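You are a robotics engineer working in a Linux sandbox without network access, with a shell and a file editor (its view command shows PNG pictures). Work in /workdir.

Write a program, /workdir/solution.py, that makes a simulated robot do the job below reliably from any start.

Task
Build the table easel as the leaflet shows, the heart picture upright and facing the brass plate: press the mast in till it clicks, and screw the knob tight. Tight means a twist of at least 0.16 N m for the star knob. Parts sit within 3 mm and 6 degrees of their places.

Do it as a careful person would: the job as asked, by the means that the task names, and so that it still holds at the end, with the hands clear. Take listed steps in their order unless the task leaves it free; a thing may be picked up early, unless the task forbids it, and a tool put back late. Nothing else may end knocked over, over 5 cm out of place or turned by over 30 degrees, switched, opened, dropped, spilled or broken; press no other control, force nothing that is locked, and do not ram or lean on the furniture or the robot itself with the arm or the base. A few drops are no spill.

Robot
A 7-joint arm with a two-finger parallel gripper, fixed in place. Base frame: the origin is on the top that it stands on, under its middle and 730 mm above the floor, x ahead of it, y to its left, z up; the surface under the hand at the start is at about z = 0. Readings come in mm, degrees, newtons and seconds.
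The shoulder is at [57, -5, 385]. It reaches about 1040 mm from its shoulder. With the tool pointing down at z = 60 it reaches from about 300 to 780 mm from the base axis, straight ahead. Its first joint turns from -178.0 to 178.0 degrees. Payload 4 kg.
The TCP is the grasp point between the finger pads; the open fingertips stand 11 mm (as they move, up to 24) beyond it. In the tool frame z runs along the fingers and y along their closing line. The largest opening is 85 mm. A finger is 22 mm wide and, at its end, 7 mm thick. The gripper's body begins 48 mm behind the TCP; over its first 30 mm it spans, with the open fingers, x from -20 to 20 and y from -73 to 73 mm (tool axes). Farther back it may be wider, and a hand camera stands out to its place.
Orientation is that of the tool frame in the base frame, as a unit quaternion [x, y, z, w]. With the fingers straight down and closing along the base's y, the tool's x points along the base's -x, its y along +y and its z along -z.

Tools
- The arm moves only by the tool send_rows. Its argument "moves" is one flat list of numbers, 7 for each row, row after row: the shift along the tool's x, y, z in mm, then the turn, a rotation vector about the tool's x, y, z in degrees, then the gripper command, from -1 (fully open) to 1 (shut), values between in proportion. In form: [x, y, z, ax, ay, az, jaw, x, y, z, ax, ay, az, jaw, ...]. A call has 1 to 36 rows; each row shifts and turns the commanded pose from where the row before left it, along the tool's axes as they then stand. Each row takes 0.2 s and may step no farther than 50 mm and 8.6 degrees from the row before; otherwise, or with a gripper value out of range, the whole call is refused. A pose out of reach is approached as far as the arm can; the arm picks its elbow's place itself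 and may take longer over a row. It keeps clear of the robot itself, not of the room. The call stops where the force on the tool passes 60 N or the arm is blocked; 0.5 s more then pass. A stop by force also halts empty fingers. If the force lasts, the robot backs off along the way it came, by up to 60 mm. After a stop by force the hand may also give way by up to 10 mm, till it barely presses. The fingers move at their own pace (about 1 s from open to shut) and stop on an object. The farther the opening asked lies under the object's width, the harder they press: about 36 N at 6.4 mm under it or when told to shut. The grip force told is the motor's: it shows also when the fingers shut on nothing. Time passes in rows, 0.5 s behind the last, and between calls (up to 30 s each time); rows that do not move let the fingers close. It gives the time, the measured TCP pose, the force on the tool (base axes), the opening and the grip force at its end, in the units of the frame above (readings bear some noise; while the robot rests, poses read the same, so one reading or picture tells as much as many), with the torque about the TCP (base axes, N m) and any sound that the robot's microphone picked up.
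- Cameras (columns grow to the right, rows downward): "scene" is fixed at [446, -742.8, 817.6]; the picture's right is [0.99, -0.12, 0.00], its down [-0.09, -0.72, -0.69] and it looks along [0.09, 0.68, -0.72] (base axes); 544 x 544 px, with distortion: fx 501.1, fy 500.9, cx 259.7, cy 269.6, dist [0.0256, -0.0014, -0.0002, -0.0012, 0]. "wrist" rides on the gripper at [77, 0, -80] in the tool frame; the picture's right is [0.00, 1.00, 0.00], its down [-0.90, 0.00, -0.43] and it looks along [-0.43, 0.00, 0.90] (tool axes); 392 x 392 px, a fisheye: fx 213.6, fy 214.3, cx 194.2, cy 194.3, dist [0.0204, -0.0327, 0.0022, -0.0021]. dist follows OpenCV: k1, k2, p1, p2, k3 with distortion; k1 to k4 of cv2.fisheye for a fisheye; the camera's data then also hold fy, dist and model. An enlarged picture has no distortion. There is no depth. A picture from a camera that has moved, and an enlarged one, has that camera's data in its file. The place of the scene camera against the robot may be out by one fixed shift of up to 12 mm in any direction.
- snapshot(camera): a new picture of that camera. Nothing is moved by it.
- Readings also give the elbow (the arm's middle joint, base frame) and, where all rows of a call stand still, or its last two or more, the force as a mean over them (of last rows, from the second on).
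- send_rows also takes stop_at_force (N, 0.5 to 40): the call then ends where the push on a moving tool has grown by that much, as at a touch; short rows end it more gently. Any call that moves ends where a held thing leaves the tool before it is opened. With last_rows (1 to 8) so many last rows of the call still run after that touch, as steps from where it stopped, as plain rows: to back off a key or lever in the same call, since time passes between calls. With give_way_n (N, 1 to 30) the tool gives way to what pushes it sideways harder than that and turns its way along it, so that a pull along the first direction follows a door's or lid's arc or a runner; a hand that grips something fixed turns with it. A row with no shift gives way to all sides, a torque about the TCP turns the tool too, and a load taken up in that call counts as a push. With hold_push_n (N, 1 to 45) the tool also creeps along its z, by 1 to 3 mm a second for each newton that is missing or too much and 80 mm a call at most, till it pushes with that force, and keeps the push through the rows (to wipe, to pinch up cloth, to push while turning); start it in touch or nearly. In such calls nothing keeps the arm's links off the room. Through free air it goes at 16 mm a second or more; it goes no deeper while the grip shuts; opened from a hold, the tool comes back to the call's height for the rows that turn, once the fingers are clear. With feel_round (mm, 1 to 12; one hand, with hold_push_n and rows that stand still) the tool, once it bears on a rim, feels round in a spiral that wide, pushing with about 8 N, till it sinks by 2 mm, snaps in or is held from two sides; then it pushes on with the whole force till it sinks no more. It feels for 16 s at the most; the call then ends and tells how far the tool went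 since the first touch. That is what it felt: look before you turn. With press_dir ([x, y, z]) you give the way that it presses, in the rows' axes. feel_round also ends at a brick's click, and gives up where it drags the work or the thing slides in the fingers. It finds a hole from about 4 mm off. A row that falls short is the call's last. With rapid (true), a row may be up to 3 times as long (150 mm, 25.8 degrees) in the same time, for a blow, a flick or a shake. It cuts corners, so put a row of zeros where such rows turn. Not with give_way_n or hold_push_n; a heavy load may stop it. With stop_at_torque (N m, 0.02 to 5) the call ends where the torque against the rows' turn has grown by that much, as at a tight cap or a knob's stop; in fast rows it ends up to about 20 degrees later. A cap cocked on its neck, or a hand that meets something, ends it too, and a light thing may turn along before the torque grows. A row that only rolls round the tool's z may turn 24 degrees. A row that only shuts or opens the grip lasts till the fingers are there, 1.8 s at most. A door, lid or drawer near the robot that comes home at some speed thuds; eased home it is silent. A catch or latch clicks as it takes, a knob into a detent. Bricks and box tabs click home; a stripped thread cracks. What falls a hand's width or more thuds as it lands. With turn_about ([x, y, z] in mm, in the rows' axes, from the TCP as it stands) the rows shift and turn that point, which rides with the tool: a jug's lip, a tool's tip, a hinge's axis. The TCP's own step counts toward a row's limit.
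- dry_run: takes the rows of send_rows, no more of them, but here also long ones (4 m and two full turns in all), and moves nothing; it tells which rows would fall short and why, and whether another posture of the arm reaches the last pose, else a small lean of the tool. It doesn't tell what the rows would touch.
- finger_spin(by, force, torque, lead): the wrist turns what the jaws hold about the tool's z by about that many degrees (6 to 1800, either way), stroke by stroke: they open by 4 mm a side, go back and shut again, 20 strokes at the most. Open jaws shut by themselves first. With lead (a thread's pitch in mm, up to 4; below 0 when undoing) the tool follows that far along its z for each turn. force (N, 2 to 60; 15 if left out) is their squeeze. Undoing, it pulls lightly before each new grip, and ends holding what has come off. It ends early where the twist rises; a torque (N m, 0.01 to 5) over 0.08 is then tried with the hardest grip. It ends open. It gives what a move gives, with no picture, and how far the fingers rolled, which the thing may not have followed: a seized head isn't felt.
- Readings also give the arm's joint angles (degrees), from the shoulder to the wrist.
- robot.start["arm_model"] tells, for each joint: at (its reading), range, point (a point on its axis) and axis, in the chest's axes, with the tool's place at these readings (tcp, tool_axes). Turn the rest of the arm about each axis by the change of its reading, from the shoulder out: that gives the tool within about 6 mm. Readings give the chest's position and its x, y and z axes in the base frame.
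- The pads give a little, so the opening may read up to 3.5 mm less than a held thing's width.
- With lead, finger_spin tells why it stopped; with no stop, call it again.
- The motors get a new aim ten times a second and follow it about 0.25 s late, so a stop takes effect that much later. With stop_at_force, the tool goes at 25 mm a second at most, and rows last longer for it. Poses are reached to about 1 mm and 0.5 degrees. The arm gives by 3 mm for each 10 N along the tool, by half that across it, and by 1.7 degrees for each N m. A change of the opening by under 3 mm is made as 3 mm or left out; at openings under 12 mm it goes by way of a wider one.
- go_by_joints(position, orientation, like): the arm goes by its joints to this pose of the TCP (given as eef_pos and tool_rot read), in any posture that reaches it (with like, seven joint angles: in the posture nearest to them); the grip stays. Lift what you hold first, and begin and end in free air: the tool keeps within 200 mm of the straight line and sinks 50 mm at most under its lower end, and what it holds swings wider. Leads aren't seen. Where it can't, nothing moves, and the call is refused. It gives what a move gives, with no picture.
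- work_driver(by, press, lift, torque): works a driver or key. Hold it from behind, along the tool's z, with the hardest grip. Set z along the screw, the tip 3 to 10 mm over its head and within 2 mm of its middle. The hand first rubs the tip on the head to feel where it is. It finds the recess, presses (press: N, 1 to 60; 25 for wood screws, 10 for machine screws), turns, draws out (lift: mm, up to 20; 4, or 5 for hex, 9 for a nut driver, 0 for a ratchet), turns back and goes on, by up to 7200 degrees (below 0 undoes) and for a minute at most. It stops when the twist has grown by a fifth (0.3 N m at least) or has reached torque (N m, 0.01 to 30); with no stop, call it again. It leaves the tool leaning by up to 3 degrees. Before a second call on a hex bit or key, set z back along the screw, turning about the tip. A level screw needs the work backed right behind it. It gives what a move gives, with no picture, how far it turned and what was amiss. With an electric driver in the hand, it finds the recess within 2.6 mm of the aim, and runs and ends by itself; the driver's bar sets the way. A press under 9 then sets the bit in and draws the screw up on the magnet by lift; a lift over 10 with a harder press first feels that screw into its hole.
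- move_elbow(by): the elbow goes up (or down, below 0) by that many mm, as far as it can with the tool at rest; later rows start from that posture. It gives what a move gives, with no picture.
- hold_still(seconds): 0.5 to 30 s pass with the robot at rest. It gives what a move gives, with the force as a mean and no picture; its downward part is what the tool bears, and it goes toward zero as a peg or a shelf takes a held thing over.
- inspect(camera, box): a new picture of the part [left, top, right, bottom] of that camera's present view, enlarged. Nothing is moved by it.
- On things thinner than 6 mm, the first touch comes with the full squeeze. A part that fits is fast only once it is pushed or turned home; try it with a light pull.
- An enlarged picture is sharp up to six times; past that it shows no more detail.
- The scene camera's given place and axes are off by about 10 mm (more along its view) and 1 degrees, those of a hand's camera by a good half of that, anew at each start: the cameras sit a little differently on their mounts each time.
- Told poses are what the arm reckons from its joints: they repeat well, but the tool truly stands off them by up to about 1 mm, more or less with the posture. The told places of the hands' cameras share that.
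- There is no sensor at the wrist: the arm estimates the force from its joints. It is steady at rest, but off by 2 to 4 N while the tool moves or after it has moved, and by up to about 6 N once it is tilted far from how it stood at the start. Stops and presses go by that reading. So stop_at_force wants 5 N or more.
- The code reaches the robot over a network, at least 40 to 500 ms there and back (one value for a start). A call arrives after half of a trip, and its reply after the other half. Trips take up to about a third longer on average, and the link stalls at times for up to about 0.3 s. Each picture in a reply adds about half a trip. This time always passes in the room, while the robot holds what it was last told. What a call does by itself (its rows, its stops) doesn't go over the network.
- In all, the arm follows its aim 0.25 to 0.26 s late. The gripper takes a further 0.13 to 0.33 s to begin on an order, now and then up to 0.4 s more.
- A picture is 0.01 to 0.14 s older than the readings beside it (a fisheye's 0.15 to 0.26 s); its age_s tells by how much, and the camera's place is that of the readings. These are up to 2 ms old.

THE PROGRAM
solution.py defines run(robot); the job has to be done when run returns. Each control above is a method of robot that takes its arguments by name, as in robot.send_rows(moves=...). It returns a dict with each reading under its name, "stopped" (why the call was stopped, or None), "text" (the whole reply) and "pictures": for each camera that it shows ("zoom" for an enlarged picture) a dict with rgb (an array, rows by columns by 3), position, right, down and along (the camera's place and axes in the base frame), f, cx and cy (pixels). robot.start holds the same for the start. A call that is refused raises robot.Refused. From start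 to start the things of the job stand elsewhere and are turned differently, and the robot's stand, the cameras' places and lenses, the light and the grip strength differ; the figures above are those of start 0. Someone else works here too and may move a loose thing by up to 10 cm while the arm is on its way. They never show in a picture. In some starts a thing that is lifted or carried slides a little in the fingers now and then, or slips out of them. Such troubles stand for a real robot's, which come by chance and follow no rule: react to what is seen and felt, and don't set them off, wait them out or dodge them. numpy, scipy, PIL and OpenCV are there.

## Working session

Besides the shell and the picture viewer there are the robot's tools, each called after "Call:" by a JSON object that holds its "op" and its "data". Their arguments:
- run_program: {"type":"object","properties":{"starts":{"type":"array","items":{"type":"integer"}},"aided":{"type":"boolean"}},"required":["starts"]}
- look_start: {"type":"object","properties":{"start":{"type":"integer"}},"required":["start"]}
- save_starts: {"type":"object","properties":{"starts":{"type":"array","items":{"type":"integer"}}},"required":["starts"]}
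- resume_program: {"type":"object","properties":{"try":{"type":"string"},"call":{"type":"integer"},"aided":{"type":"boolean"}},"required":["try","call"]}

Start 0 reads:
clock: 0.0
eef_pos: [543.0, 23.7, 275.1]
tool_rot: [0.0, 1.0, 0.0, 0.0]
contact_force: [0.0, 0.0, 0.0]
torque: [0.0, 0.0, 0.0]
gripper_width: 85.1
grasp_force: 0.1
joint angles: [-29.9, 43.7, -57.8, 89.1, 38.7, 69.1, 145.0]
elbow: [303.9, -150.0, 693.0]
chest position: [0.0, 0.1, 384.5]
chest axes: [[1.0, 0.0004, 0.0], [-0.0004, 1.0, 0.0], [0.0, 0.0, 1.0]]
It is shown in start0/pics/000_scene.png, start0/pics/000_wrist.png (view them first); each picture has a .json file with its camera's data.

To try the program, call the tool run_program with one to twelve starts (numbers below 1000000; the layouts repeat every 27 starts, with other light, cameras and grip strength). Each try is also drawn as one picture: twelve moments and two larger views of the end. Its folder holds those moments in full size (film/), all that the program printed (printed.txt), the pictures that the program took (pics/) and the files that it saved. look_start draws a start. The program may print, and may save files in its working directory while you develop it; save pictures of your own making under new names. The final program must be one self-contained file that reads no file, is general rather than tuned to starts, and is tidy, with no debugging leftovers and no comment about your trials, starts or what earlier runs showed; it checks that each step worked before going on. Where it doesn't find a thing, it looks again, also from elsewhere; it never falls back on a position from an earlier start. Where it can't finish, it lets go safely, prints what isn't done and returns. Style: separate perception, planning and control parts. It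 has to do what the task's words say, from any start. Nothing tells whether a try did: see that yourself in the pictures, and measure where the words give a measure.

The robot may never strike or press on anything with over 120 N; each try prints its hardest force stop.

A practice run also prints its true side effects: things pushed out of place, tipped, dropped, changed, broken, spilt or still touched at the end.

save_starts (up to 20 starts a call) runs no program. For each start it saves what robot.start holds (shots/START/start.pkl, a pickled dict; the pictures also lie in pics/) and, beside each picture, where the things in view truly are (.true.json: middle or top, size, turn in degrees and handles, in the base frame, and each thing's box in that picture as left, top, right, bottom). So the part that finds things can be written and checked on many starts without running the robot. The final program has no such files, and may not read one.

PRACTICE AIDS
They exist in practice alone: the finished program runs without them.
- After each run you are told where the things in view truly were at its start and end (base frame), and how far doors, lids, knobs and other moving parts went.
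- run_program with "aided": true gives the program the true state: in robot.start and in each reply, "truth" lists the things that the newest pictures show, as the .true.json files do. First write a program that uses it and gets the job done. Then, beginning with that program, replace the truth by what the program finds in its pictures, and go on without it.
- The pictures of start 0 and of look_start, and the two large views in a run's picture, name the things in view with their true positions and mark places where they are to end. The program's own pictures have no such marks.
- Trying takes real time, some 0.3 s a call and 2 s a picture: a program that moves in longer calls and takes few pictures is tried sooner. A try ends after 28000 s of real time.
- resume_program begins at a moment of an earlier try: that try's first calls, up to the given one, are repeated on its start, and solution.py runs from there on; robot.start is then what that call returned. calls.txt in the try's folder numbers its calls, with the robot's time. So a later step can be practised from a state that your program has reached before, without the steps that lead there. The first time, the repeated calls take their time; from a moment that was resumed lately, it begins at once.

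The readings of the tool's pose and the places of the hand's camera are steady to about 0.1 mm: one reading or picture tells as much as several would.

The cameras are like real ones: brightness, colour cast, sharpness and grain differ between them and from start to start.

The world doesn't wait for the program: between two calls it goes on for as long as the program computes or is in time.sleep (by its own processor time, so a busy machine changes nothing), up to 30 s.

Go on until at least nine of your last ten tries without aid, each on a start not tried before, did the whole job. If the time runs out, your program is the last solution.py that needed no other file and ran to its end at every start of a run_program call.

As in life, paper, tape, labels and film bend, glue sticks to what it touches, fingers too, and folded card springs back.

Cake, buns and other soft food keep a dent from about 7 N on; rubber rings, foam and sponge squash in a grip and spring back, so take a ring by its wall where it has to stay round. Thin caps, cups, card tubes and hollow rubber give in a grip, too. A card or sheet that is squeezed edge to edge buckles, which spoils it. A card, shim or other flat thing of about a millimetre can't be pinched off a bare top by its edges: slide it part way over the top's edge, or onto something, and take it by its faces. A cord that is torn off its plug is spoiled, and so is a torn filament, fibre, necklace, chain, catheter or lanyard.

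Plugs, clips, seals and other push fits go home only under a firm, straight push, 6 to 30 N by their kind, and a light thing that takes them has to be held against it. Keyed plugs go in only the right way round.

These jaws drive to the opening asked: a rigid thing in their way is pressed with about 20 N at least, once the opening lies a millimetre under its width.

```bash
cd /workdir; ls -laR . | head -50; cat start0/pics/*.json; nproc; free -g; python3 -V
```

```text
.:
total 16
drwxr-xr-x  4 agent agent 4096 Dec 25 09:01 .
drwxr-xr-x 22 root  root  4096 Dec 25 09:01 ..
drwxr-xr-x  2 agent agent 4096 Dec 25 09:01 pics
drwxr-xr-x  3 agent agent 4096 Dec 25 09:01 start0

./pics:
total 8
drwxr-xr-x 2 agent agent 4096 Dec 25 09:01 .
drwxr-xr-x 4 agent agent 4096 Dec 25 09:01 ..

./start0:
total 12
drwxr-xr-x 3 agent agent 4096 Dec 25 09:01 .
drwxr-xr-x 4 agent agent 4096 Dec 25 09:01 ..
drwxr-xr-x 2 agent agent 4096 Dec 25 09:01 pics

./start0/pics:
total 724
drwxr-xr-x 2 agent agent   4096 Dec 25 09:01 .
drwxr-xr-x 3 agent agent   4096 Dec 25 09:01 ..
-rw-r--r-- 1 agent agent    276 Jan  1  1970 000_scene.json
-rw-r--r-- 1 agent agent 474732 Jan  1  1970 000_scene.png
-rw-r--r-- 1 agent agent    268 Jan  1  1970 000_wrist.json
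-rw-r--r-- 1 agent agent 246227 Jan  1  1970 000_wrist.png
{"position": [446.0, -742.8, 817.6], "right": [0.9923, -0.1237, 0.0], "down": [-0.0896, -0.7188, -0.6895], "along": [0.0853, 0.6842, -0.7243], "f": 501.1, "cx": 259.7, "cy": 269.6, "fy": 500.9, "dist": [0.0256, -0.0014, -0.0002, -0.0012, 0], "model": "radial", "age_s": 0.106}{"position": [464.6, 24.1, 356.5], "right": [-0.0008, 1.0, 0.0009], "down": [0.9033, 0.0004, 0.4291], "along": [0.4291, 0.0012, -0.9033], "f": 213.6, "cx": 194.2, "cy": 194.3, "fy": 214.3, "dist": [0.0204, -0.0327, 0.0022, -0.0021], "model": "fisheye", "age_s": 0.193}2
               total        used        free      shared  buff/cache   available
Mem:               3           0           3           0           0           3
Swap:              0           0           0
Python 3.13.15
```

View /workdir/start0/pics/000_scene.png

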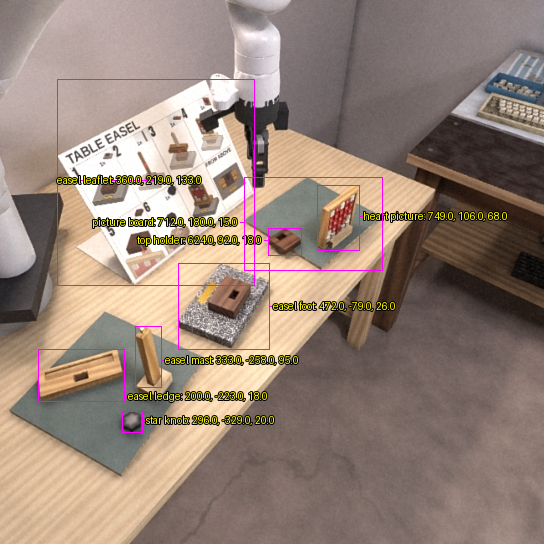

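View /workdir/start0/pics/000_wrist.png

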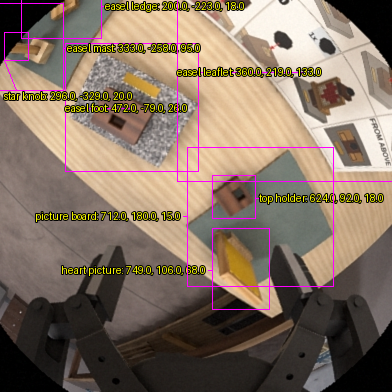

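Call:
{"op": "save_starts", "data": {"starts": [0,1,2,3,4,5,6,7,8,9,10,11,12,13,14,15,16,17,18,19]}}

```text
shots/0: start.pkl, pics/000_scene.true.json, pics/000_wrist.true.json
shots/1: start.pkl, pics/000_scene.true.json, pics/000_wrist.true.json
shots/2: start.pkl, pics/000_scene.true.json, pics/000_wrist.true.json
shots/3: start.pkl, pics/000_scene.true.json, pics/000_wrist.true.json
shots/4: start.pkl, pics/000_scene.true.json, pics/000_wrist.true.json
shots/5: start.pkl, pics/000_scene.true.json, pics/000_wrist.true.json
shots/6: start.pkl, pics/000_scene.true.json, pics/000_wrist.true.json
shots/7: start.pkl, pics/000_scene.true.json, pics/000_wrist.true.json
shots/8: start.pkl, pics/000_scene.true.json, pics/000_wrist.true.json
shots/9: start.pkl, pics/000_scene.true.json, pics/000_wrist.true.json
shots/10: start.pkl, pics/000_scene.true.json, pics/000_wrist.true.json
shots/11: start.pkl, pics/000_scene.true.json, pics/000_wrist.true.json
shots/12: start.pkl, pics/000_scene.true.json, pics/000_wrist.true.json
shots/13: start.pkl, pics/000_scene.true.json, pics/000_wrist.true.json
shots/14: start.pkl, pics/000_scene.true.json, pics/000_wrist.true.json
shots/15: start.pkl, pics/000_scene.true.json, pics/000_wrist.true.json
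shots/16: start.pkl, pics/000_scene.true.json, pics/000_wrist.true.json
shots/17: start.pkl, pics/000_scene.true.json, pics/000_wrist.true.json
shots/18: start.pkl, pics/000_scene.true.json, pics/000_wrist.true.json
shots/19: start.pkl, pics/000_scene.true.json, pics/000_wrist.true.json
```

```bash
cd /workdir; ls -R shots | head -30; cat shots/0/pics/*.true.json; python3 -c "
import pickle
d=pickle.load(open('shots/0/start.pkl','rb'))
for k,v in d.items():
    if k=='pictures':
        for c,p in v.items(): print(c,{a:(b if a!='rgb' else b.shape) for a,b in p.items()})
    else: print(k,repr(v))
"; pip list 2>/dev/null
```

```text
shots:
0
1
10
11
12
13
14
15
16
17
18
19
2
3
4
5
6
7
8
9

shots/0:
pics
start.pkl

shots/0/pics:
000_scene.json
000_scene.png
000_scene.true.json
{"time_s": 0.0, "things": [{"name": "easel foot", "centre": [472.0, -79.0, 26.0], "size": [180.0, 120.0, 52.0], "yaw": -122.0, "tilt": 0, "foot_top_z": [0.0, 52.0], "box": [178, 263, 269, 349]}, {"name": "easel ledge", "centre": [200.0, -223.0, 18.0], "size": [140.0, 53.0, 18.0], "yaw": -166.0, "tilt": 0, "foot_top_z": [9.0, 27.0], "box": [38, 349, 124, 401]}, {"name": "heart picture", "centre": [749.0, 106.0, 68.0], "size": [117.0, 16.0, 117.0], "yaw": 40.0, "tilt": 0, "foot_top_z": [9.0, 126.0], "box": [317, 185, 359, 250]}, {"name": "top holder", "centre": [624.0, 92.0, 18.0], "size": [56.0, 53.0, 18.0], "yaw": 37.0, "tilt": 0, "foot_top_z": [9.0, 27.0], "box": [268, 228, 301, 255]}, {"name": "easel mast", "centre": [333.0, -258.0, 95.0], "size": [22.0, 14.0, 172.0], "yaw": 55.0, "tilt": 0, "foot_top_z": [9.0, 181.0], "box": [135, 326, 161, 387]}, {"name": "star knob", "centre": [296.0, -329.0, 20.0], "size": [32.0, 32.0, 21.0], "yaw": 1.0, "tilt": 0, "foot_top_z": [9.0, 30.0], "box": [122, 411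, 142, 432]}, {"name": "easel leaflet", "centre": [360.0, 219.0, 133.0], "size": [420.0, 193.0, 265.0], "yaw": 45.0, "tilt": 0, "foot_top_z": [0.0, 265.0], "box": [57, 79, 254, 285]}, {"name": "picture board", "centre": [712.0, 180.0, 15.0], "size": [250.0, 240.0, 29.0], "yaw": 40.0, "tilt": 0, "foot_top_z": [0.0, 29.0], "box": [244, 177, 382, 270]}]}{"time_s": 0.0, "things": [{"name": "easel foot", "centre": [472.0, -79.0, 26.0], "size": [180.0, 120.0, 52.0], "yaw": -122.0, "tilt": 0, "foot_top_z": [0.0, 52.0], "box": [65, 43, 198, 171]}, {"name": "easel ledge", "centre": [200.0, -223.0, 18.0], "size": [140.0, 53.0, 18.0], "yaw": -166.0, "tilt": 0, "foot_top_z": [9.0, 27.0], "box": [21, -28, 101, 38]}, {"name": "heart picture", "centre": [749.0, 106.0, 68.0], "size": [117.0, 16.0, 117.0], "yaw": 40.0, "tilt": 0, "foot_top_z": [9.0, 126.0], "box": [212, 228, 269, 309]}, {"name": "top holder", "centre": [624.0, 92.0, 18.0], "size": [56.0, 53.0, 18.0], "yaw": 37.0, "tilt": 0, "foot_top_z": [9.0, 27.0], "box": [212, 175, 255, 218]}, {"name": "easel mast", "centre": [333.0, -258.0, 95.0], "size": [22.0, 14.0, 172.0], "yaw": 55.0, "tilt": 0, "foot_top_z": [9.0, 181.0], "box": [-24, 3, 63, 90]}, {"name": "star knob", "centre": [296.0, -329.0, 20.0], "size": [32.0, 32.0, 21.0], "yaw": 1.0, "tilt": 0, "foot_top_z": [9.0, 30.0], "box": [4, 32, 28, 60]}, {"name": "easel leaflet", "centre": [360.0, 219.0, 133.0], "size": [420.0, 193.0, 265.0], "yaw": 45.0, "tilt": 0, "foot_top_z": [0.0, 265.0], "box": [177, -42, 429, 181]}, {"name": "picture board", "centre": [712.0, 180.0, 15.0], "size": [250.0, 240.0, 29.0], "yaw": 40.0, "tilt": 0, "foot_top_z": [0.0, 29.0], "box": [187, 147, 333, 286]}]}stopped None
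text 'clock: 0.0\neef_pos: [543.0, 23.7, 275.1]\ntool_rot: [0.0, 1.0, 0.0, 0.0]\ncontact_force: [0.0, 0.0, 0.0]\ntorque: [0.0, 0.0, 0.0]\ngripper_width: 85.1\ngrasp_force: 0.1\njoint angles: [-29.9, 43.7, -57.8, 89.1, 38.7, 69.1, 145.0]\nelbow: [303.9, -150.0, 693.0]\nchest position: [0.0, 0.1, 384.5]\nchest axes: [[1.0, 0.0004, 0.0], [-0.0004, 1.0, 0.0], [0.0, 0.0, 1.0]]'
clock 0.0
eef_pos [543.0, 23.7, 275.1]
tool_rot [0.0, 1.0, 0.0, 0.0]
contact_force [0.0, 0.0, 0.0]
torque [0.0, 0.0, 0.0]
gripper_width 85.1
grasp_force 0.1
joint angles [-29.9, 43.7, -57.8, 89.1, 38.7, 69.1, 145.0]
elbow [303.9, -150.0, 693.0]
chest position [0.0, 0.1, 384.5]
chest axes [[1.0, 0.0004, 0.0], [-0.0004, 1.0, 0.0], [0.0, 0.0, 1.0]]
scene {'position': array([ 446. , -742.8,  817.6]), 'right': array([ 0.9923, -0.1237,  0.    ]), 'down': array([-0.0896, -0.7188, -0.6895]), 'along': array([ 0.0853,  0.6842, -0.7243]), 'f': 501.1, 'cx': 259.7, 'cy': 269.6, 'fy': 500.9, 'dist': array([ 0.0256, -0.0014, -0.0002, -0.0012,  0.    ]), 'model': 'radial', 'age_s': 0.106, 'rgb': (544, 544, 3)}
wrist {'position': array([464.6,  24.1, 356.5]), 'right': array([-8.e-04,  1.e+00,  9.e-04]), 'down': array([9.033e-01, 4.000e-04, 4.291e-01]), 'along': array([ 0.4291,  0.0012, -0.9033]), 'f': 213.6, 'cx': 194.2, 'cy': 194.3, 'fy': 214.3, 'dist': array([ 0.0204, -0.0327,  0.0022, -0.0021]), 'model': 'fisheye', 'age_s': 0.193, 'rgb': (392, 392, 3)}
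arm_model {'at': [-29.92, 43.66, -57.85, 89.12, 38.75, 69.11, 144.97], 'range': [[-175.0, 175.0], [-126.0, 126.0], [-175.0, 175.0], [2.0, 145.0], [-175.0, 175.0], [-117.0, 117.0], [-175.0, 175.0]], 'point': [[60.0, 0.0, -128.3], [57.3, -4.7, 0.0], [180.0, -82.6, 152.2], [304.2, -150.2, 308.1], [462.0, -33.5, 237.6], [542.9, 23.5, 199.9], [542.9, 23.6, 32.4]], 'axis': [[0.0, 0.0, 1.0], [0.4987, 0.8668, 0.0], [-0.5984, 0.3443, -0.7234], [-0.2654, 0.7667, 0.5845], [-0.765, -0.5365, 0.3563], [-0.5743, 0.8187, -0.0004], [-0.0005, 0.0002, 1.0]], 'slides': [False, False, False, False, False, False, False], 'tcp': [543.0, 23.6, -109.6], 'tool_axes': [[-1.0, -0.0003, -0.0005], [-0.0003, 1.0, -0.0002], [0.0005, -0.0002, -1.0]]}
```

```bash
cd /workdir; python3 -c "
import cv2,numpy,scipy,PIL; print(cv2.__version__,numpy.__version__,scipy.__version__,PIL.__version__)
import json
for s in range(20):
    t=json.load(open(f'shots/{s}/pics/000_scene.true.json'))['things']
    import pickle
    d=pickle.load(open(f'shots/{s}/start.pkl','rb'))
    print(s,d['eef_pos'],d['tool_rot'],d['chest position'],d['scene']['position'],d['joint angles'])
    for x in t: print('   ',x['name'],x['centre'],x['size'],x['yaw'],x['tilt'],x['foot_top_z'], {k:v for k,v in x.items() if k not in ('name','centre','size','yaw','tilt','foot_top_z','box')})
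"; python3 -c "
import importlib
for m in ['matplotlib','torch','sklearn','skimage','mujoco','numba']:
    try: importlib.import_module(m); print(m,'ok')
    except Exception as e: print(m,'no')
"; which gcc g++
```

```text
4.12.0 2.3.5 1.16.1 12.3.0
matplotlib no
torch no
sklearn no
skimage no
mujoco ok
numba noTraceback (most recent call last):
  File "<string>", line 8, in <module>
    print(s,d['eef_pos'],d['tool_rot'],d['chest position'],d['scene']['position'],d['joint angles'])
                                                           ~^^^^^^^^^
KeyError: 'scene'
which: no gcc in (/usr/local/sbin:/usr/local/bin:/usr/sbin:/usr/bin:/sbin:/bin)
which: no g++ in (/usr/local/sbin:/usr/local/bin:/usr/sbin:/usr/bin:/sbin:/bin)
```

```bash
cd /workdir; mkdir -p v; python3 -c "
import cv2,numpy as np,pickle
ims=[pickle.load(open(f'shots/{s}/start.pkl','rb'))['scene']['rgb'][:,:,::-1] for s in range(20)]
for k in range(2):
  m=np.vstack([np.hstack(ims[k*9+r*3:k*9+r*3+3]) for r in range(3)])
  cv2.imwrite(f'v/m{k}.png',m)
"
```

```text
Traceback (most recent call last):
  File "<string>", line 3, in <module>
    ims=[pickle.load(open(f'shots/{s}/start.pkl','rb'))['scene']['rgb'][:,:,::-1] for s in range(20)]
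         ~~~~~~~~~~~~~~~~~~~~~~~~~~~~~~~~~~~~~~~~~~~~~~^^^^^^^^^
KeyError: 'scene'
```

```bash
cd /workdir; python3 -c "
import json,pickle
for s in range(20):
    t=json.load(open(f'shots/{s}/pics/000_scene.true.json'))['things']
    d=pickle.load(open(f'shots/{s}/start.pkl','rb'))
    print(s,d['eef_pos'],d['tool_rot'],d['chest position'],d['pictures']['scene']['position'],d['joint angles'])
    for x in t: print('   ',x['name'],x['centre'],x['size'],x['yaw'],x['tilt'], {k:v for k,v in x.items() if k not in ('name','centre','size','yaw','tilt','foot_top_z','box')})
"
```

```text
0 [543.0, 23.7, 275.1] [0.0, 1.0, 0.0, 0.0] [0.0, 0.1, 384.5] [ 446.  -742.8  817.6] [-29.9, 43.7, -57.8, 89.1, 38.7, 69.1, 145.0]
    easel foot [472.0, -79.0, 26.0] [180.0, 120.0, 52.0] -122.0 0 {}
    easel ledge [200.0, -223.0, 18.0] [140.0, 53.0, 18.0] -166.0 0 {}
    heart picture [749.0, 106.0, 68.0] [117.0, 16.0, 117.0] 40.0 0 {}
    top holder [624.0, 92.0, 18.0] [56.0, 53.0, 18.0] 37.0 0 {}
    easel mast [333.0, -258.0, 95.0] [22.0, 14.0, 172.0] 55.0 0 {}
    star knob [296.0, -329.0, 20.0] [32.0, 32.0, 21.0] 1.0 0 {}
    easel leaflet [360.0, 219.0, 133.0] [420.0, 193.0, 265.0] 45.0 0 {}
    picture board [712.0, 180.0, 15.0] [250.0, 240.0, 29.0] 40.0 0 {}
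1 [453.9, -177.7, 362.4] [0.001, 1.0, 0.001, -0.002] [-0.2, 0.1, 384.9] [ 668.4 -161.5  974.6] [2.0, 21.3, 37.4, 92.3, -13.5, 71.2, -142.2]
    easel foot [545.0, 129.0, 26.0] [180.0, 120.0, 52.0] 71.0 0 {}
    easel ledge [403.0, -26.0, 18.0] [140.0, 53.0, 18.0] -165.0 0 {}
    heart picture [804.0, 205.0, 68.0] [117.0, 16.0, 117.0] 43.0 0 {}
    top holder [666.0, 300.0, 18.0] [56.0, 53.0, 18.0] 66.0 0 {}
    easel mast [437.0, -130.0, 95.0] [22.0, 14.0, 172.0] 57.0 0 {}
    star knob [383.0, -231.0, 20.0] [32.0, 32.0, 21.0] -169.0 0 {}
    mast board [358.0, -114.0, 17.0] [250.0, 240.0, 33.0] 57.0 0 {}
2 [498.4, -253.5, 310.6] [-0.001, 1.0, 0.0, 0.0] [0.0, 0.1, 384.7] [1086.8  432.6 1219. ] [-13.2, 32.6, 28.0, 82.9, -15.8, 68.4, -136.7]
    easel foot [515.0, -12.0, 26.0] [180.0, 120.0, 52.0] -83.0 0 {}
    easel ledge [339.0, -138.0, 18.0] [140.0, 53.0, 18.0] -54.0 0 {}
    heart picture [748.0, 192.0, 68.0] [117.0, 16.0, 117.0] 71.0 0 {}
    top holder [542.0, 235.0, 16.0] [56.0, 53.0, 18.0] 21.0 11 {}
    easel mast [328.0, -253.0, 95.0] [22.0, 14.0, 172.0] 33.0 0 {}
    star knob [235.0, -224.0, 20.0] [32.0, 32.0, 21.0] -70.0 0 {}
    mast board [262.0, -207.0, 17.0] [250.0, 240.0, 33.0] 33.0 0 {}
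3 [262.8, 354.0, 318.2] [0.0, 1.0, 0.0, 0.0] [-0.1, -0.1, 384.7] [890.1 672.6 825.6] [55.6, 18.9, -5.9, 100.8, 2.2, 60.4, 117.8]
    easel foot [457.0, 407.0, 26.0] [180.0, 120.0, 52.0] 3.0 0 {}
    easel ledge [680.0, 267.0, 18.0] [140.0, 53.0, 18.0] 14.0 0 {}
    heart picture [204.0, 399.0, 68.0] [117.0, 16.0, 117.0] -178.0 0 {}
    top holder [179.0, 324.0, 18.0] [56.0, 53.0, 18.0] 134.0 0 {}
    easel mast [723.0, 420.0, 95.0] [22.0, 14.0, 172.0] -171.0 0 {}
    star knob [683.0, 358.0, 20.0] [32.0, 32.0, 21.0] -3.0 0 {}
    picture board [187.0, 318.0, 15.0] [250.0, 240.0, 29.0] -178.0 0 {}
    easel leaflet [503.0, 51.0, 133.0] [420.0, 193.0, 265.0] -175.0 0 {}
4 [470.6, 272.0, 338.4] [-0.001, 1.0, 0.0, 0.0] [-0.3, 0.0, 384.9] [ -34.  -830.7 1002.9] [18.7, 30.2, -23.8, 81.6, 12.4, 70.8, 136.3]
    easel foot [499.0, -12.0, 26.0] [180.0, 120.0, 52.0] -161.0 0 {}
    easel ledge [190.0, -245.0, 18.0] [140.0, 53.0, 18.0] -109.0 0 {}
    heart picture [717.0, 112.0, 68.0] [117.0, 16.0, 117.0] 35.0 0 {}
    top holder [711.0, 202.0, 18.0] [56.0, 53.0, 18.0] 9.0 0 {}
    easel mast [329.0, -226.0, 95.0] [22.0, 14.0, 172.0] 61.0 0 {}
    star knob [193.0, -96.0, 20.0] [32.0, 32.0, 21.0] 15.0 0 {}
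    easel leaflet [324.0, 287.0, 133.0] [420.0, 193.0, 265.0] 28.0 0 {}
    picture board [688.0, 189.0, 15.0] [250.0, 240.0, 29.0] 35.0 0 {}
5 [417.1, 349.1, 293.9] [0.0, 1.0, 0.0, 0.001] [-0.0, 0.1, 384.8] [ 375.6 -756.4  511.6] [37.4, 31.9, -11.0, 85.2, 6.5, 63.5, 130.4]
    easel foot [586.0, 78.0, 26.0] [180.0, 120.0, 52.0] 162.0 0 {}
    easel ledge [373.0, -251.0, 17.0] [140.0, 53.0, 18.0] -36.0 17 {}
    heart picture [863.0, 217.0, 68.0] [117.0, 16.0, 117.0] 35.0 0 {}
    top holder [687.0, 299.0, 18.0] [56.0, 53.0, 18.0] 11.0 0 {}
    easel mast [492.0, -140.0, 95.0] [22.0, 14.0, 172.0] 53.0 0 {}
    star knob [544.0, -142.0, 20.0] [32.0, 32.0, 21.0] -168.0 0 {}
    easel leaflet [392.0, 254.0, 133.0] [420.0, 193.0, 265.0] 39.0 0 {}
6 [416.8, 197.0, 299.8] [-0.001, 1.0, 0.0, 0.0] [0.2, 0.1, 384.6] [ 594.4 -630.5  877.9] [6.5, 23.1, -30.4, 102.2, 13.5, 58.4, 138.0]
    easel foot [560.0, 8.0, 26.0] [180.0, 120.0, 52.0] -97.0 0 {}
    easel ledge [275.0, -209.0, 18.0] [140.0, 53.0, 18.0] 17.0 0 {}
    heart picture [797.0, 187.0, 68.0] [117.0, 16.0, 117.0] 56.0 0 {}
    top holder [711.0, 208.0, 18.0] [56.0, 53.0, 18.0] 28.0 0 {}
    easel mast [413.0, -187.0, 95.0] [22.0, 14.0, 172.0] 75.0 0 {}
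    star knob [324.0, -322.0, 20.0] [32.0, 32.0, 21.0] 77.0 0 {}
    easel leaflet [312.0, 271.0, 133.0] [420.0, 193.0, 265.0] 60.0 0 {}
    picture board [742.0, 248.0, 15.0] [250.0, 240.0, 29.0] 56.0 0 {}
7 [446.6, 125.0, 346.7] [0.0, 1.0, 0.0, 0.0] [0.0, 0.1, 384.8] [ 312.9 -678.6  631.9] [-14.8, 22.8, -45.4, 96.9, 17.4, 67.6, 144.9]
    easel foot [501.0, 33.0, 26.0] [180.0, 120.0, 52.0] 138.0 0 {}
    easel ledge [283.0, -62.0, 18.0] [140.0, 53.0, 18.0] 42.0 0 {}
    heart picture [782.0, 136.0, 68.0] [117.0, 16.0, 117.0] 40.0 0 {}
    top holder [661.0, 287.0, 18.0] [56.0, 53.0, 18.0] -137.0 0 {}
    easel mast [376.0, -210.0, 95.0] [22.0, 14.0, 172.0] 38.0 0 {}
    star knob [461.0, -213.0, 11.0] [32.0, 32.0, 21.0] 7.0 0 {}
    easel leaflet [311.0, 234.0, 133.0] [420.0, 193.0, 265.0] 38.0 0 {}
8 [444.8, 156.1, 291.5] [0.0, 1.0, 0.0, 0.0] [0.1, 0.1, 384.6] [ 652.3 -638.   703.6] [-9.0, 28.3, -44.5, 101.2, 22.7, 59.8, 136.2]
    easel foot [627.0, 44.0, 26.0] [180.0, 120.0, 52.0] 165.0 0 {}
    easel ledge [416.0, -53.0, 18.0] [140.0, 53.0, 18.0] 166.0 0 {}
    heart picture [836.0, 202.0, 68.0] [117.0, 16.0, 117.0] 37.0 0 {}
    top holder [748.0, 235.0, 18.0] [56.0, 53.0, 18.0] 173.0 0 {}
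    easel mast [484.0, -153.0, 95.0] [22.0, 14.0, 172.0] 54.0 0 {}
    star knob [438.0, -201.0, 20.0] [32.0, 32.0, 21.0] 27.0 0 {}
    easel leaflet [414.0, 349.0, 133.0] [420.0, 193.0, 265.0] 53.0 0 {}
    mast board [406.0, -133.0, 17.0] [250.0, 240.0, 33.0] 54.0 0 {}
9 [512.4, -296.5, 286.8] [0.0, 1.0, 0.0, 0.0] [0.0, -0.1, 384.7] [ 606.4 -158.5 1021.5] [-17.9, 38.4, 27.7, 77.3, -18.0, 68.6, -132.9]
    easel foot [452.0, 42.0, 26.0] [180.0, 120.0, 52.0] 8.0 0 {}
    easel ledge [205.0, -65.0, 18.0] [140.0, 53.0, 18.0] -134.0 0 {}
    heart picture [707.0, 196.0, 68.0] [117.0, 16.0, 117.0] 56.0 0 {}
    top holder [593.0, 133.0, 16.0] [56.0, 53.0, 18.0] 81.0 12 {}
    easel mast [314.0, -225.0, 95.0] [22.0, 14.0, 172.0] 39.0 0 {}
    star knob [378.0, -88.0, 11.0] [32.0, 32.0, 21.0] -159.0 0 {}
    mast board [244.0, -185.0, 17.0] [250.0, 240.0, 33.0] 39.0 0 {}
10 [445.2, 102.6, 362.8] [0.001, 1.0, 0.0, 0.001] [0.0, 0.1, 384.9] [ 365.4 -938.1  988. ] [-11.2, 18.1, -34.3, 96.6, 10.8, 68.5, 154.2]
    easel foot [542.0, -3.0, 26.0] [180.0, 120.0, 52.0] 118.0 0 {}
    easel ledge [209.0, -120.0, 18.0] [140.0, 53.0, 18.0] -41.0 0 {}
    heart picture [766.0, 149.0, 68.0] [117.0, 16.0, 117.0] 19.0 0 {}
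    top holder [805.0, 234.0, 18.0] [56.0, 53.0, 18.0] -18.0 0 {}
    easel mast [354.0, -185.0, 95.0] [22.0, 14.0, 172.0] 47.0 0 {}
    star knob [425.0, -144.0, 20.0] [32.0, 32.0, 21.0] -41.0 0 {}
    easel leaflet [306.0, 255.0, 133.0] [420.0, 193.0, 265.0] 52.0 0 {}
11 [440.9, -317.3, 342.5] [-0.001, 1.0, 0.001, -0.001] [0.2, -0.2, 384.7] [ 322.8 -715.8  434.7] [-32.6, 28.3, 11.8, 81.3, -5.9, 71.1, -135.0]
    easel foot [576.0, 127.0, 26.0] [180.0, 120.0, 52.0] -145.0 0 {}
    easel ledge [291.0, -17.0, 18.0] [140.0, 53.0, 18.0] -96.0 0 {}
    heart picture [822.0, 214.0, 68.0] [117.0, 16.0, 117.0] 43.0 0 {}
    top holder [635.0, 330.0, 15.0] [56.0, 53.0, 18.0] -135.0 14 {}
    easel mast [414.0, -97.0, 95.0] [22.0, 14.0, 172.0] 42.0 0 {}
    star knob [337.0, -175.0, 20.0] [32.0, 32.0, 21.0] 77.0 0 {}
    mast board [342.0, -62.0, 17.0] [250.0, 240.0, 33.0] 42.0 0 {}
12 [497.4, 220.5, 260.1] [0.001, 1.0, 0.0, 0.001] [0.0, 0.0, 384.8] [ 487.4 -623.5  780.4] [9.3, 35.6, -27.9, 89.7, 18.5, 59.2, 137.6]
    easel foot [565.0, 16.0, 26.0] [180.0, 120.0, 52.0] -178.0 0 {}
    easel ledge [388.0, -90.0, 18.0] [140.0, 53.0, 18.0] -176.0 0 {}
    heart picture [813.0, 205.0, 68.0] [117.0, 16.0, 117.0] 48.0 0 {}
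    top holder [577.0, 257.0, 14.0] [56.0, 53.0, 18.0] 137.0 11 {}
    easel mast [382.0, -206.0, 95.0] [22.0, 14.0, 172.0] 30.0 0 {}
    star knob [450.0, -216.0, 20.0] [32.0, 32.0, 21.0] 128.0 0 {}
    easel leaflet [276.0, 232.0, 133.0] [420.0, 193.0, 265.0] 36.0 0 {}
    picture board [766.0, 274.0, 15.0] [250.0, 240.0, 29.0] 48.0 0 {}
13 [355.8, -262.4, 298.9] [-0.001, 1.0, 0.0, 0.0] [0.0, 0.0, 384.8] [ 437.1 -713.7 1148.9] [-35.5, 18.5, 8.2, 105.5, -3.1, 56.1, -134.9]
    easel foot [628.0, 83.0, 26.0] [180.0, 120.0, 52.0] -176.0 0 {}
    easel ledge [412.0, -61.0, 18.0] [140.0, 53.0, 18.0] -27.0 0 {}
    heart picture [869.0, 210.0, 68.0] [117.0, 16.0, 117.0] 46.0 0 {}
    top holder [721.0, 237.0, 18.0] [56.0, 53.0, 18.0] -21.0 0 {}
    easel mast [485.0, -164.0, 95.0] [22.0, 14.0, 172.0] 54.0 0 {}
    star knob [370.0, -133.0, 20.0] [32.0, 32.0, 21.0] -180.0 0 {}
    mast board [406.0, -145.0, 17.0] [250.0, 240.0, 33.0] 54.0 0 {}
14 [483.5, 247.8, 352.3] [0.0, 1.0, 0.0, 0.0] [-0.1, 0.0, 384.9] [  61.7 -818.9 1015.1] [13.7, 29.8, -26.9, 80.2, 13.6, 73.2, 138.5]
    easel foot [475.0, 46.0, 26.0] [180.0, 120.0, 52.0] -110.0 0 {}
    easel ledge [206.0, -164.0, 18.0] [140.0, 53.0, 18.0] 24.0 0 {}
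    heart picture [769.0, 169.0, 68.0] [117.0, 16.0, 117.0] 56.0 0 {}
    top holder [560.0, 244.0, 15.0] [56.0, 53.0, 18.0] 171.0 10 {}
    easel mast [304.0, -205.0, 95.0] [22.0, 14.0, 172.0] 35.0 0 {}
    star knob [247.0, -241.0, 20.0] [32.0, 32.0, 21.0] -54.0 0 {}
    easel leaflet [272.0, 269.0, 133.0] [420.0, 193.0, 265.0] 39.0 0 {}
    picture board [714.0, 231.0, 15.0] [250.0, 240.0, 29.0] 56.0 0 {}
15 [239.4, 477.6, 301.3] [0.0, 1.0, 0.0, 0.0] [-0.0, 0.0, 384.8] [1094.6 1048.3 1012.4] [65.3, 32.4, -6.5, 82.2, 3.8, 65.5, 107.7]
    easel foot [361.0, 311.0, 26.0] [180.0, 120.0, 52.0] -18.0 0 {}
    easel ledge [560.0, 260.0, 18.0] [140.0, 53.0, 18.0] -47.0 0 {}
    heart picture [73.0, 476.0, 68.0] [117.0, 16.0, 117.0] -179.0 0 {}
    top holder [29.0, 397.0, 18.0] [56.0, 53.0, 18.0] -139.0 0 {}
    easel mast [648.0, 419.0, 95.0] [22.0, 14.0, 172.0] 161.0 0 {}
    star knob [767.0, 333.0, 20.0] [32.0, 32.0, 21.0] -121.0 0 {}
    picture board [54.0, 396.0, 15.0] [250.0, 240.0, 29.0] -179.0 0 {}
16 [438.5, 212.4, 347.8] [-0.001, 1.0, 0.0, 0.0] [0.2, 0.0, 384.8] [ 901.6 -197.5  612.1] [6.1, 23.7, -33.1, 92.0, 13.6, 68.4, 138.0]
    easel foot [370.0, 452.0, 26.0] [180.0, 120.0, 52.0] 100.0 0 {}
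    easel ledge [288.0, 139.0, 18.0] [140.0, 53.0, 18.0] -105.0 0 {}
    heart picture [457.0, 693.0, 68.0] [117.0, 16.0, 117.0] 79.0 0 {}
    top holder [315.0, 605.0, 14.0] [56.0, 53.0, 18.0] 173.0 11 {}
    easel mast [422.0, 184.0, 95.0] [22.0, 14.0, 172.0] 84.0 0 {}
    star knob [404.0, 270.0, 20.0] [32.0, 32.0, 21.0] 43.0 0 {}
    mast board [344.0, 162.0, 17.0] [250.0, 240.0, 33.0] 84.0 0 {}
17 [413.1, 225.9, 252.5] [-0.001, 1.0, 0.0, 0.0] [-0.1, -0.0, 384.8] [ 428.9 -501.9  921. ] [16.7, 27.3, -22.0, 104.4, 12.8, 50.7, 135.4]
    easel foot [448.0, 115.0, 26.0] [180.0, 120.0, 52.0] 118.0 0 {}
    easel ledge [363.0, -64.0, 18.0] [140.0, 53.0, 18.0] 156.0 0 {}
    heart picture [752.0, 250.0, 68.0] [117.0, 16.0, 117.0] 70.0 0 {}
    top holder [692.0, 253.0, 18.0] [56.0, 53.0, 18.0] 137.0 0 {}
    easel mast [348.0, -169.0, 95.0] [22.0, 14.0, 172.0] 50.0 0 {}
    star knob [184.0, -161.0, 20.0] [32.0, 32.0, 21.0] -133.0 0 {}
    easel leaflet [265.0, 366.0, 133.0] [420.0, 193.0, 265.0] 58.0 0 {}
    picture board [684.0, 296.0, 15.0] [250.0, 240.0, 29.0] 70.0 0 {}
18 [543.4, 11.4, 276.2] [0.001, 1.0, 0.001, 0.0] [-0.2, 0.0, 384.9] [1251.6  -52.2  610.4] [-31.1, 43.1, -56.9, 89.0, 37.8, 68.8, 147.1]
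    easel foot [476.0, -5.0, 26.0] [180.0, 120.0, 52.0] -95.0 0 {}
    easel ledge [317.0, -344.0, 18.0] [140.0, 53.0, 18.0] -120.0 0 {}
    heart picture [757.0, 127.0, 68.0] [117.0, 16.0, 117.0] 62.0 0 {}
    top holder [642.0, 85.0, 18.0] [56.0, 53.0, 18.0] 179.0 0 {}
    easel mast [361.0, -258.0, 95.0] [22.0, 14.0, 172.0] 62.0 0 {}
    star knob [416.0, -220.0, 20.0] [32.0, 32.0, 21.0] -172.0 0 {}
    picture board [696.0, 182.0, 15.0] [250.0, 240.0, 29.0] 62.0 0 {}
    easel leaflet [318.0, 221.0, 133.0] [420.0, 193.0, 265.0] 42.0 0 {}
19 [465.6, -232.8, 346.8] [0.001, 1.0, 0.001, -0.001] [-0.1, -0.1, 384.8] [1435.3 -340.7 1455.3] [-12.6, 25.4, 26.2, 87.0, -11.6, 70.4, -139.6]
    easel foot [498.0, 10.0, 26.0] [180.0, 120.0, 52.0] -128.0 0 {}
    easel ledge [652.0, -161.0, 18.0] [140.0, 53.0, 18.0] -128.0 0 {}
    heart picture [432.0, 253.0, 68.0] [117.0, 16.0, 117.0] 132.0 0 {}
    top holder [315.0, 182.0, 18.0] [56.0, 53.0, 18.0] 14.0 0 {}
    easel mast [751.0, -127.0, 95.0] [22.0, 14.0, 172.0] 123.0 0 {}
    star knob [829.0, -186.0, 20.0] [32.0, 32.0, 21.0] -34.0 0 {}
    easel leaflet [352.0, -237.0, 133.0] [420.0, 193.0, 265.0] 128.0 0 {}
    mast board [704.0, -193.0, 17.0] [250.0, 240.0, 33.0] 123.0 0 {}
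```

```bash
cd /workdir; mkdir -p v; python3 -c "
import cv2,numpy as np,pickle
ims=[pickle.load(open(f'shots/{s}/start.pkl','rb'))['pictures']['scene']['rgb'][:,:,::-1] for s in range(20)]
for k in range(2):
  m=np.vstack([np.hstack(ims[k*9+r*3:k*9+r*3+3]) for r in range(3)])
  cv2.imwrite(f'v/m{k}.png',m)
"
```

```text
(no output)
```

View /workdir/v/m0.png

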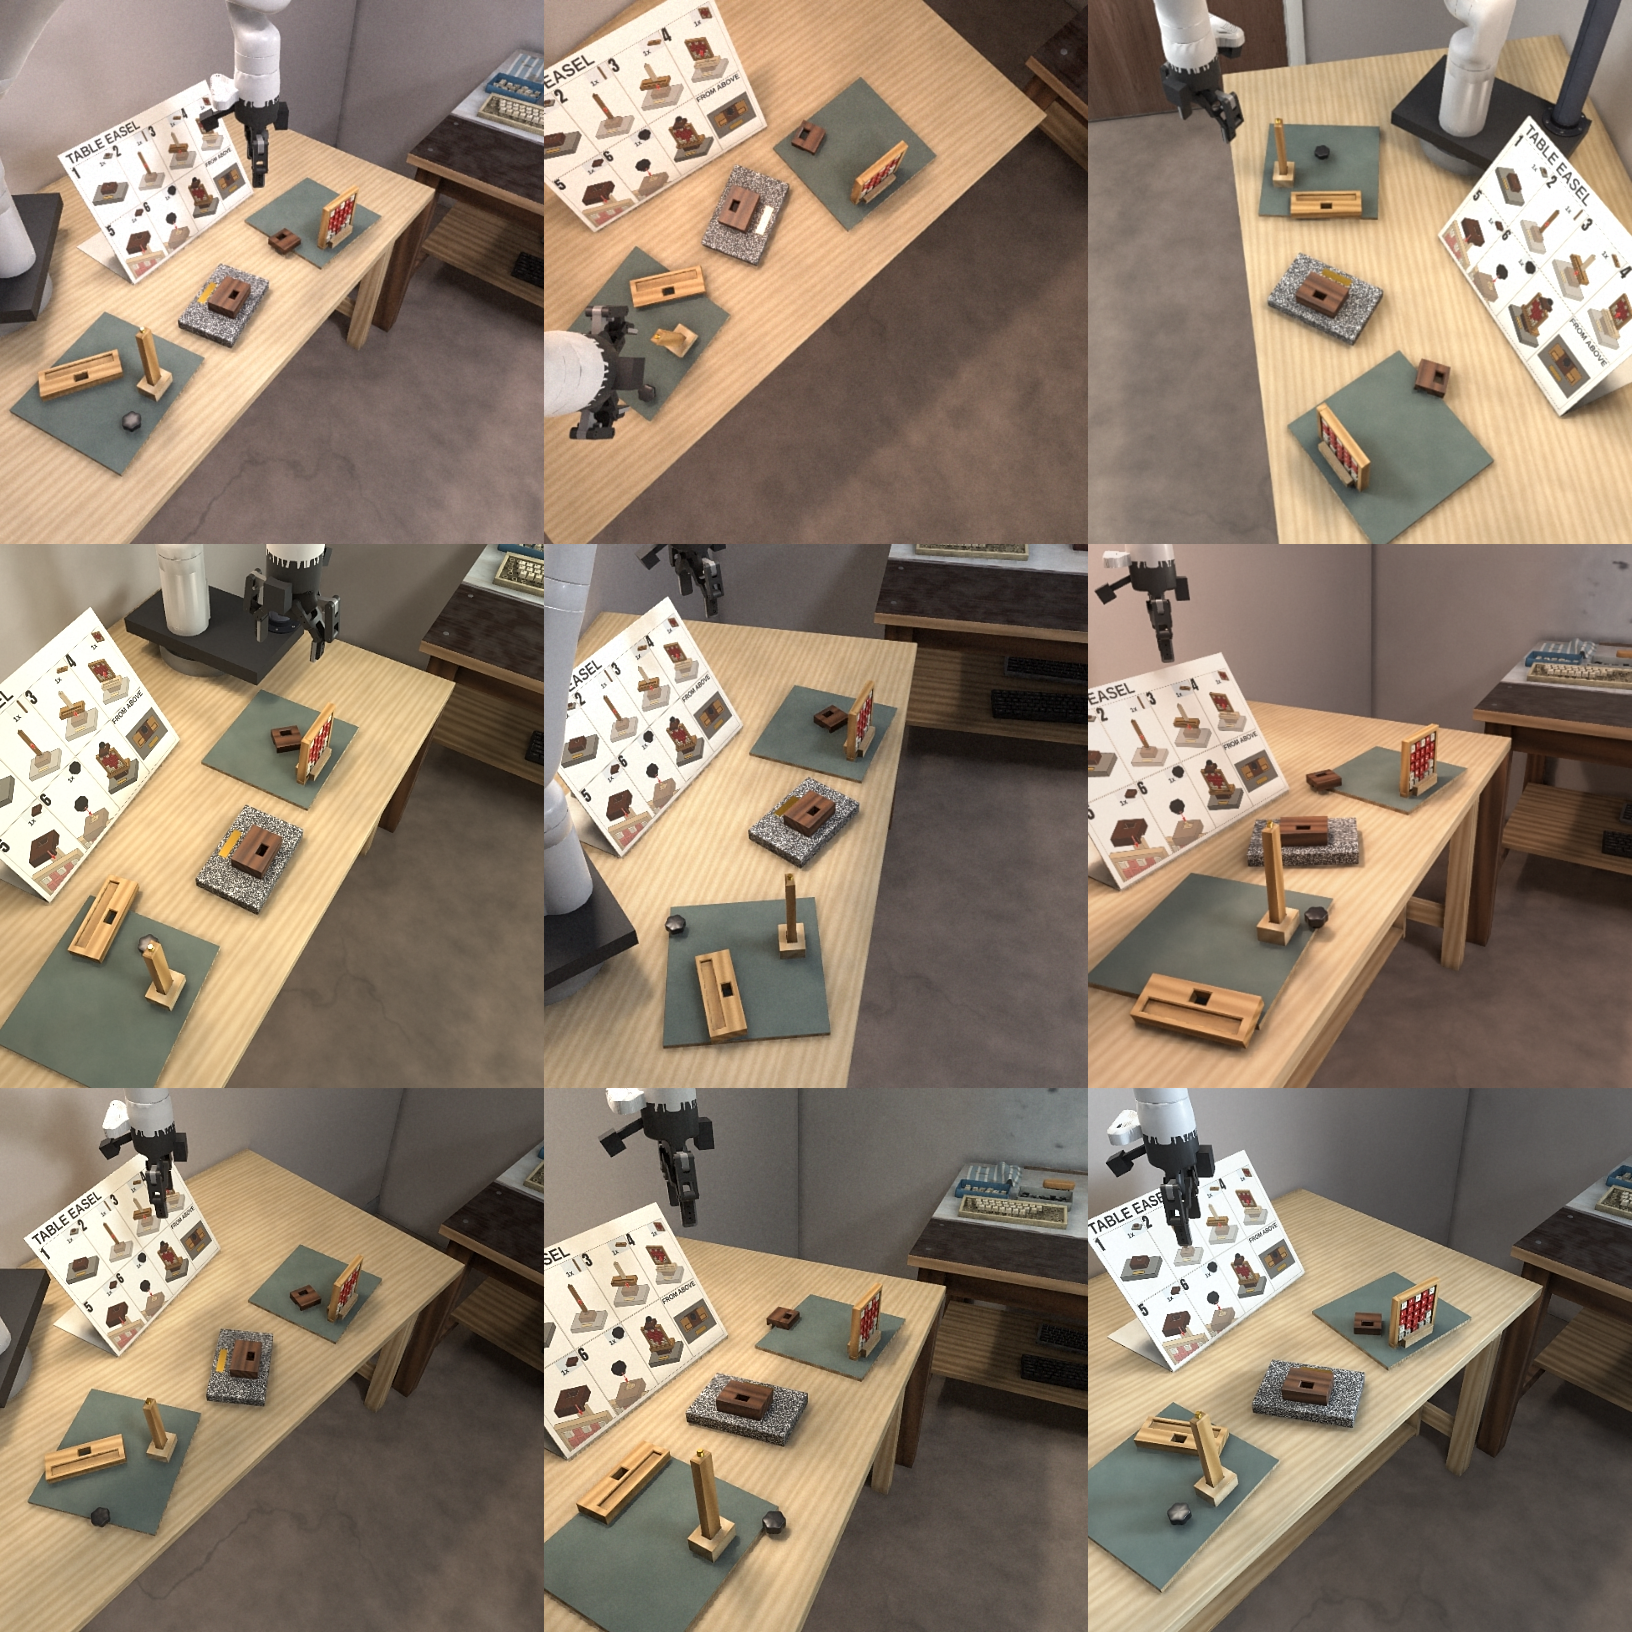

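```bash
cd /workdir; cat > solution.py <<'EOF'
import numpy as np, pickle
def run(robot):
    out=[]
    T=robot.start['truth']
    print(T)
    for t in (T if isinstance(T,list) else T['things']):
        print(t)
    for box in [[57,79,254,285],[60,130,160,230],[130,90,230,190],[95,190,195,290],[160,140,260,240],
                [178,260,269,351],[36,330,126,420],[300,175,390,265],[240,200,330,290],[110,320,200,410],[90,380,180,470]]:
        r=robot.inspect(camera='scene',box=box)
        print(r['text'], {k:(v if k!='rgb' else v.shape) for k,v in r['pictures']['zoom'].items()})
EOF
```

```text
(no output)
```

Call:
{"op": "run_program", "data": {"starts": [0], "aided": true}}

```text
start 0: the program ran to its end; ended at 5 s after 11 calls; force stops 0; side effects: none; picture: runs/002_start0/film.png
truly, at the start (base frame, mm): easel foot middle [472.0, -79.0, 26.0], turned -122.0 degrees; easel ledge middle [200.0, -223.0, 18.0], turned -166.0 degrees; heart picture middle [749.0, 106.0, 68.0], turned 40.0 degrees; top holder middle [624.0, 92.0, 18.0], turned 37.0 degrees; easel mast middle [333.0, -258.0, 95.0], turned 55.0 degrees; star knob middle [296.0, -329.0, 20.0], turned 1.0 degrees; easel leaflet middle [360.0, 219.0, 133.0], turned 45.0 degrees; picture board middle [712.0, 180.0, 15.0], turned 40.0 degrees
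truly, at the end (base frame, mm): easel foot middle [472.0, -79.0, 26.0], turned -122.0 degrees; easel ledge middle [200.0, -223.0, 18.0], turned -166.0 degrees; heart picture middle [749.0, 106.0, 68.0], turned 40.0 degrees; top holder middle [624.0, 92.0, 18.0], turned 37.0 degrees; easel mast middle [333.0, -258.0, 95.0], turned 55.0 degrees; star knob middle [296.0, -329.0, 20.0], turned 1.0 degrees; easel leaflet middle [360.0, 219.0, 133.0], turned 45.0 degrees; picture board middle [712.0, 180.0, 15.0], turned 40.0 degrees
: 2733.8, 'cx': 704.9, 'cy': 976.7, 'age_s': 0.1, 'rgb': (544, 544, 3)}
5.44 times; it has an f, cx and cy of its own {'position': array([ 446. , -742.8,  817.6]), 'right': array([ 0.9923, -0.1237,  0.    ]), 'down': array([-0.0896, -0.7188, -0.6895]), 'along': array([ 0.0853,  0.6842, -0.7243]), 'f': 2727.0, 'cx': 894.1, 'cy': 432.8, 'age_s': 0.098, 'rgb': (544, 544, 3)}
5.45 times; it has an f, cx and cy of its own {'position': array([ 446. , -742.8,  817.6]), 'right': array([ 0.9923, -0.1237,  0.    ]), 'down': array([-0.0896, -0.7188, -0.6895]), 'along': array([ 0.0853,  0.6842, -0.7243]), 'f': 2729.3, 'cx': 542.1, 'cy': 704.9, 'age_s': 0.112, 'rgb': (544, 544, 3)}
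5.98 times; it has an f, cx and cy of its own {'position': array([ 446. , -742.8,  817.6]), 'right': array([ 0.9923, -0.1237,  0.    ]), 'down': array([-0.0896, -0.7188, -0.6895]), 'along': array([ 0.0853,  0.6842, -0.7243]), 'f': 2997.0, 'cx': 488.1, 'cy': 57.3, 'age_s': 0.086, 'rgb': (544, 544, 3)}
6.06 times; it has an f, cx and cy of its own {'position': array([ 446. , -742.8,  817.6]), 'right': array([ 0.9923, -0.1237,  0.    ]), 'down': array([-0.0896, -0.7188, -0.6895]), 'along': array([ 0.0853,  0.6842, -0.7243]), 'f': 3035.9, 'cx': 1347.7, 'cy': -363.8, 'age_s': 0.11, 'rgb': (544, 544, 3)}
6.05 times; it has an f, cx and cy of its own {'position': array([ 446. , -742.8,  817.6]), 'right': array([ 0.9923, -0.1237,  0.    ]), 'down': array([-0.0896, -0.7188, -0.6895]), 'along': array([ 0.0853,  0.6842, -0.7243]), 'f': 3030.3, 'cx': -243.6, 'cy': 571.7, 'age_s': 0.094, 'rgb': (544, 544, 3)}
6.04 times; it has an f, cx and cy of its own {'position': array([ 446. , -742.8,  817.6]), 'right': array([ 0.9923, -0.1237,  0.    ]), 'down': array([-0.0896, -0.7188, -0.6895]), 'along': array([ 0.0853,  0.6842, -0.7243]), 'f': 3027.5, 'cx': 119.0, 'cy': 420.5, 'age_s': 0.081, 'rgb': (544, 544, 3)}
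6.06 times; it has an f, cx and cy of its own {'position': array([ 446. , -742.8,  817.6]), 'right': array([ 0.9923, -0.1237,  0.    ]), 'down': array([-0.0896, -0.7188, -0.6895]), 'along': array([ 0.0853,  0.6842, -0.7243]), 'f': 3035.9, 'cx': 904.1, 'cy': -304.7, 'age_s': 0.082, 'rgb': (544, 544, 3)}
6.07 times; it has an f, cx and cy of its own {'position': array([ 446. , -742.8,  817.6]), 'right': array([ 0.9923, -0.1237,  0.    ]), 'down': array([-0.0896, -0.7188, -0.6895]), 'along': array([ 0.0853,  0.6842, -0.7243]), 'f': 3041.6, 'cx': 1024.4, 'cy': -667.1, 'age_s': 0.089, 'rgb': (544, 544, 3)}
```

Call:
{"op": "save_starts", "data": {"starts": [20,21,22,23,24,25,26,27,28,29,30,31,32,33,34,35,36,37,38,39]}}

```text
shots/20: start.pkl, pics/000_scene.true.json, pics/000_wrist.true.json
shots/21: start.pkl, pics/000_scene.true.json, pics/000_wrist.true.json
shots/22: start.pkl, pics/000_scene.true.json, pics/000_wrist.true.json
shots/23: start.pkl, pics/000_scene.true.json, pics/000_wrist.true.json
shots/24: start.pkl, pics/000_scene.true.json, pics/000_wrist.true.json
shots/25: start.pkl, pics/000_scene.true.json, pics/000_wrist.true.json
shots/26: start.pkl, pics/000_scene.true.json, pics/000_wrist.true.json
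shots/27: start.pkl, pics/000_scene.true.json, pics/000_wrist.true.json
shots/28: start.pkl, pics/000_scene.true.json, pics/000_wrist.true.json
shots/29: start.pkl, pics/000_scene.true.json, pics/000_wrist.true.json
shots/30: start.pkl, pics/000_scene.true.json, pics/000_wrist.true.json
shots/31: start.pkl, pics/000_scene.true.json, pics/000_wrist.true.json
shots/32: start.pkl, pics/000_scene.true.json, pics/000_wrist.true.json
shots/33: start.pkl, pics/000_scene.true.json, pics/000_wrist.true.json
shots/34: start.pkl, pics/000_scene.true.json, pics/000_wrist.true.json
shots/35: start.pkl, pics/000_scene.true.json, pics/000_wrist.true.json
shots/36: start.pkl, pics/000_scene.true.json, pics/000_wrist.true.json
shots/37: start.pkl, pics/000_scene.true.json, pics/000_wrist.true.json
shots/38: start.pkl, pics/000_scene.true.json, pics/000_wrist.true.json
shots/39: start.pkl, pics/000_scene.true.json, pics/000_wrist.true.json
```

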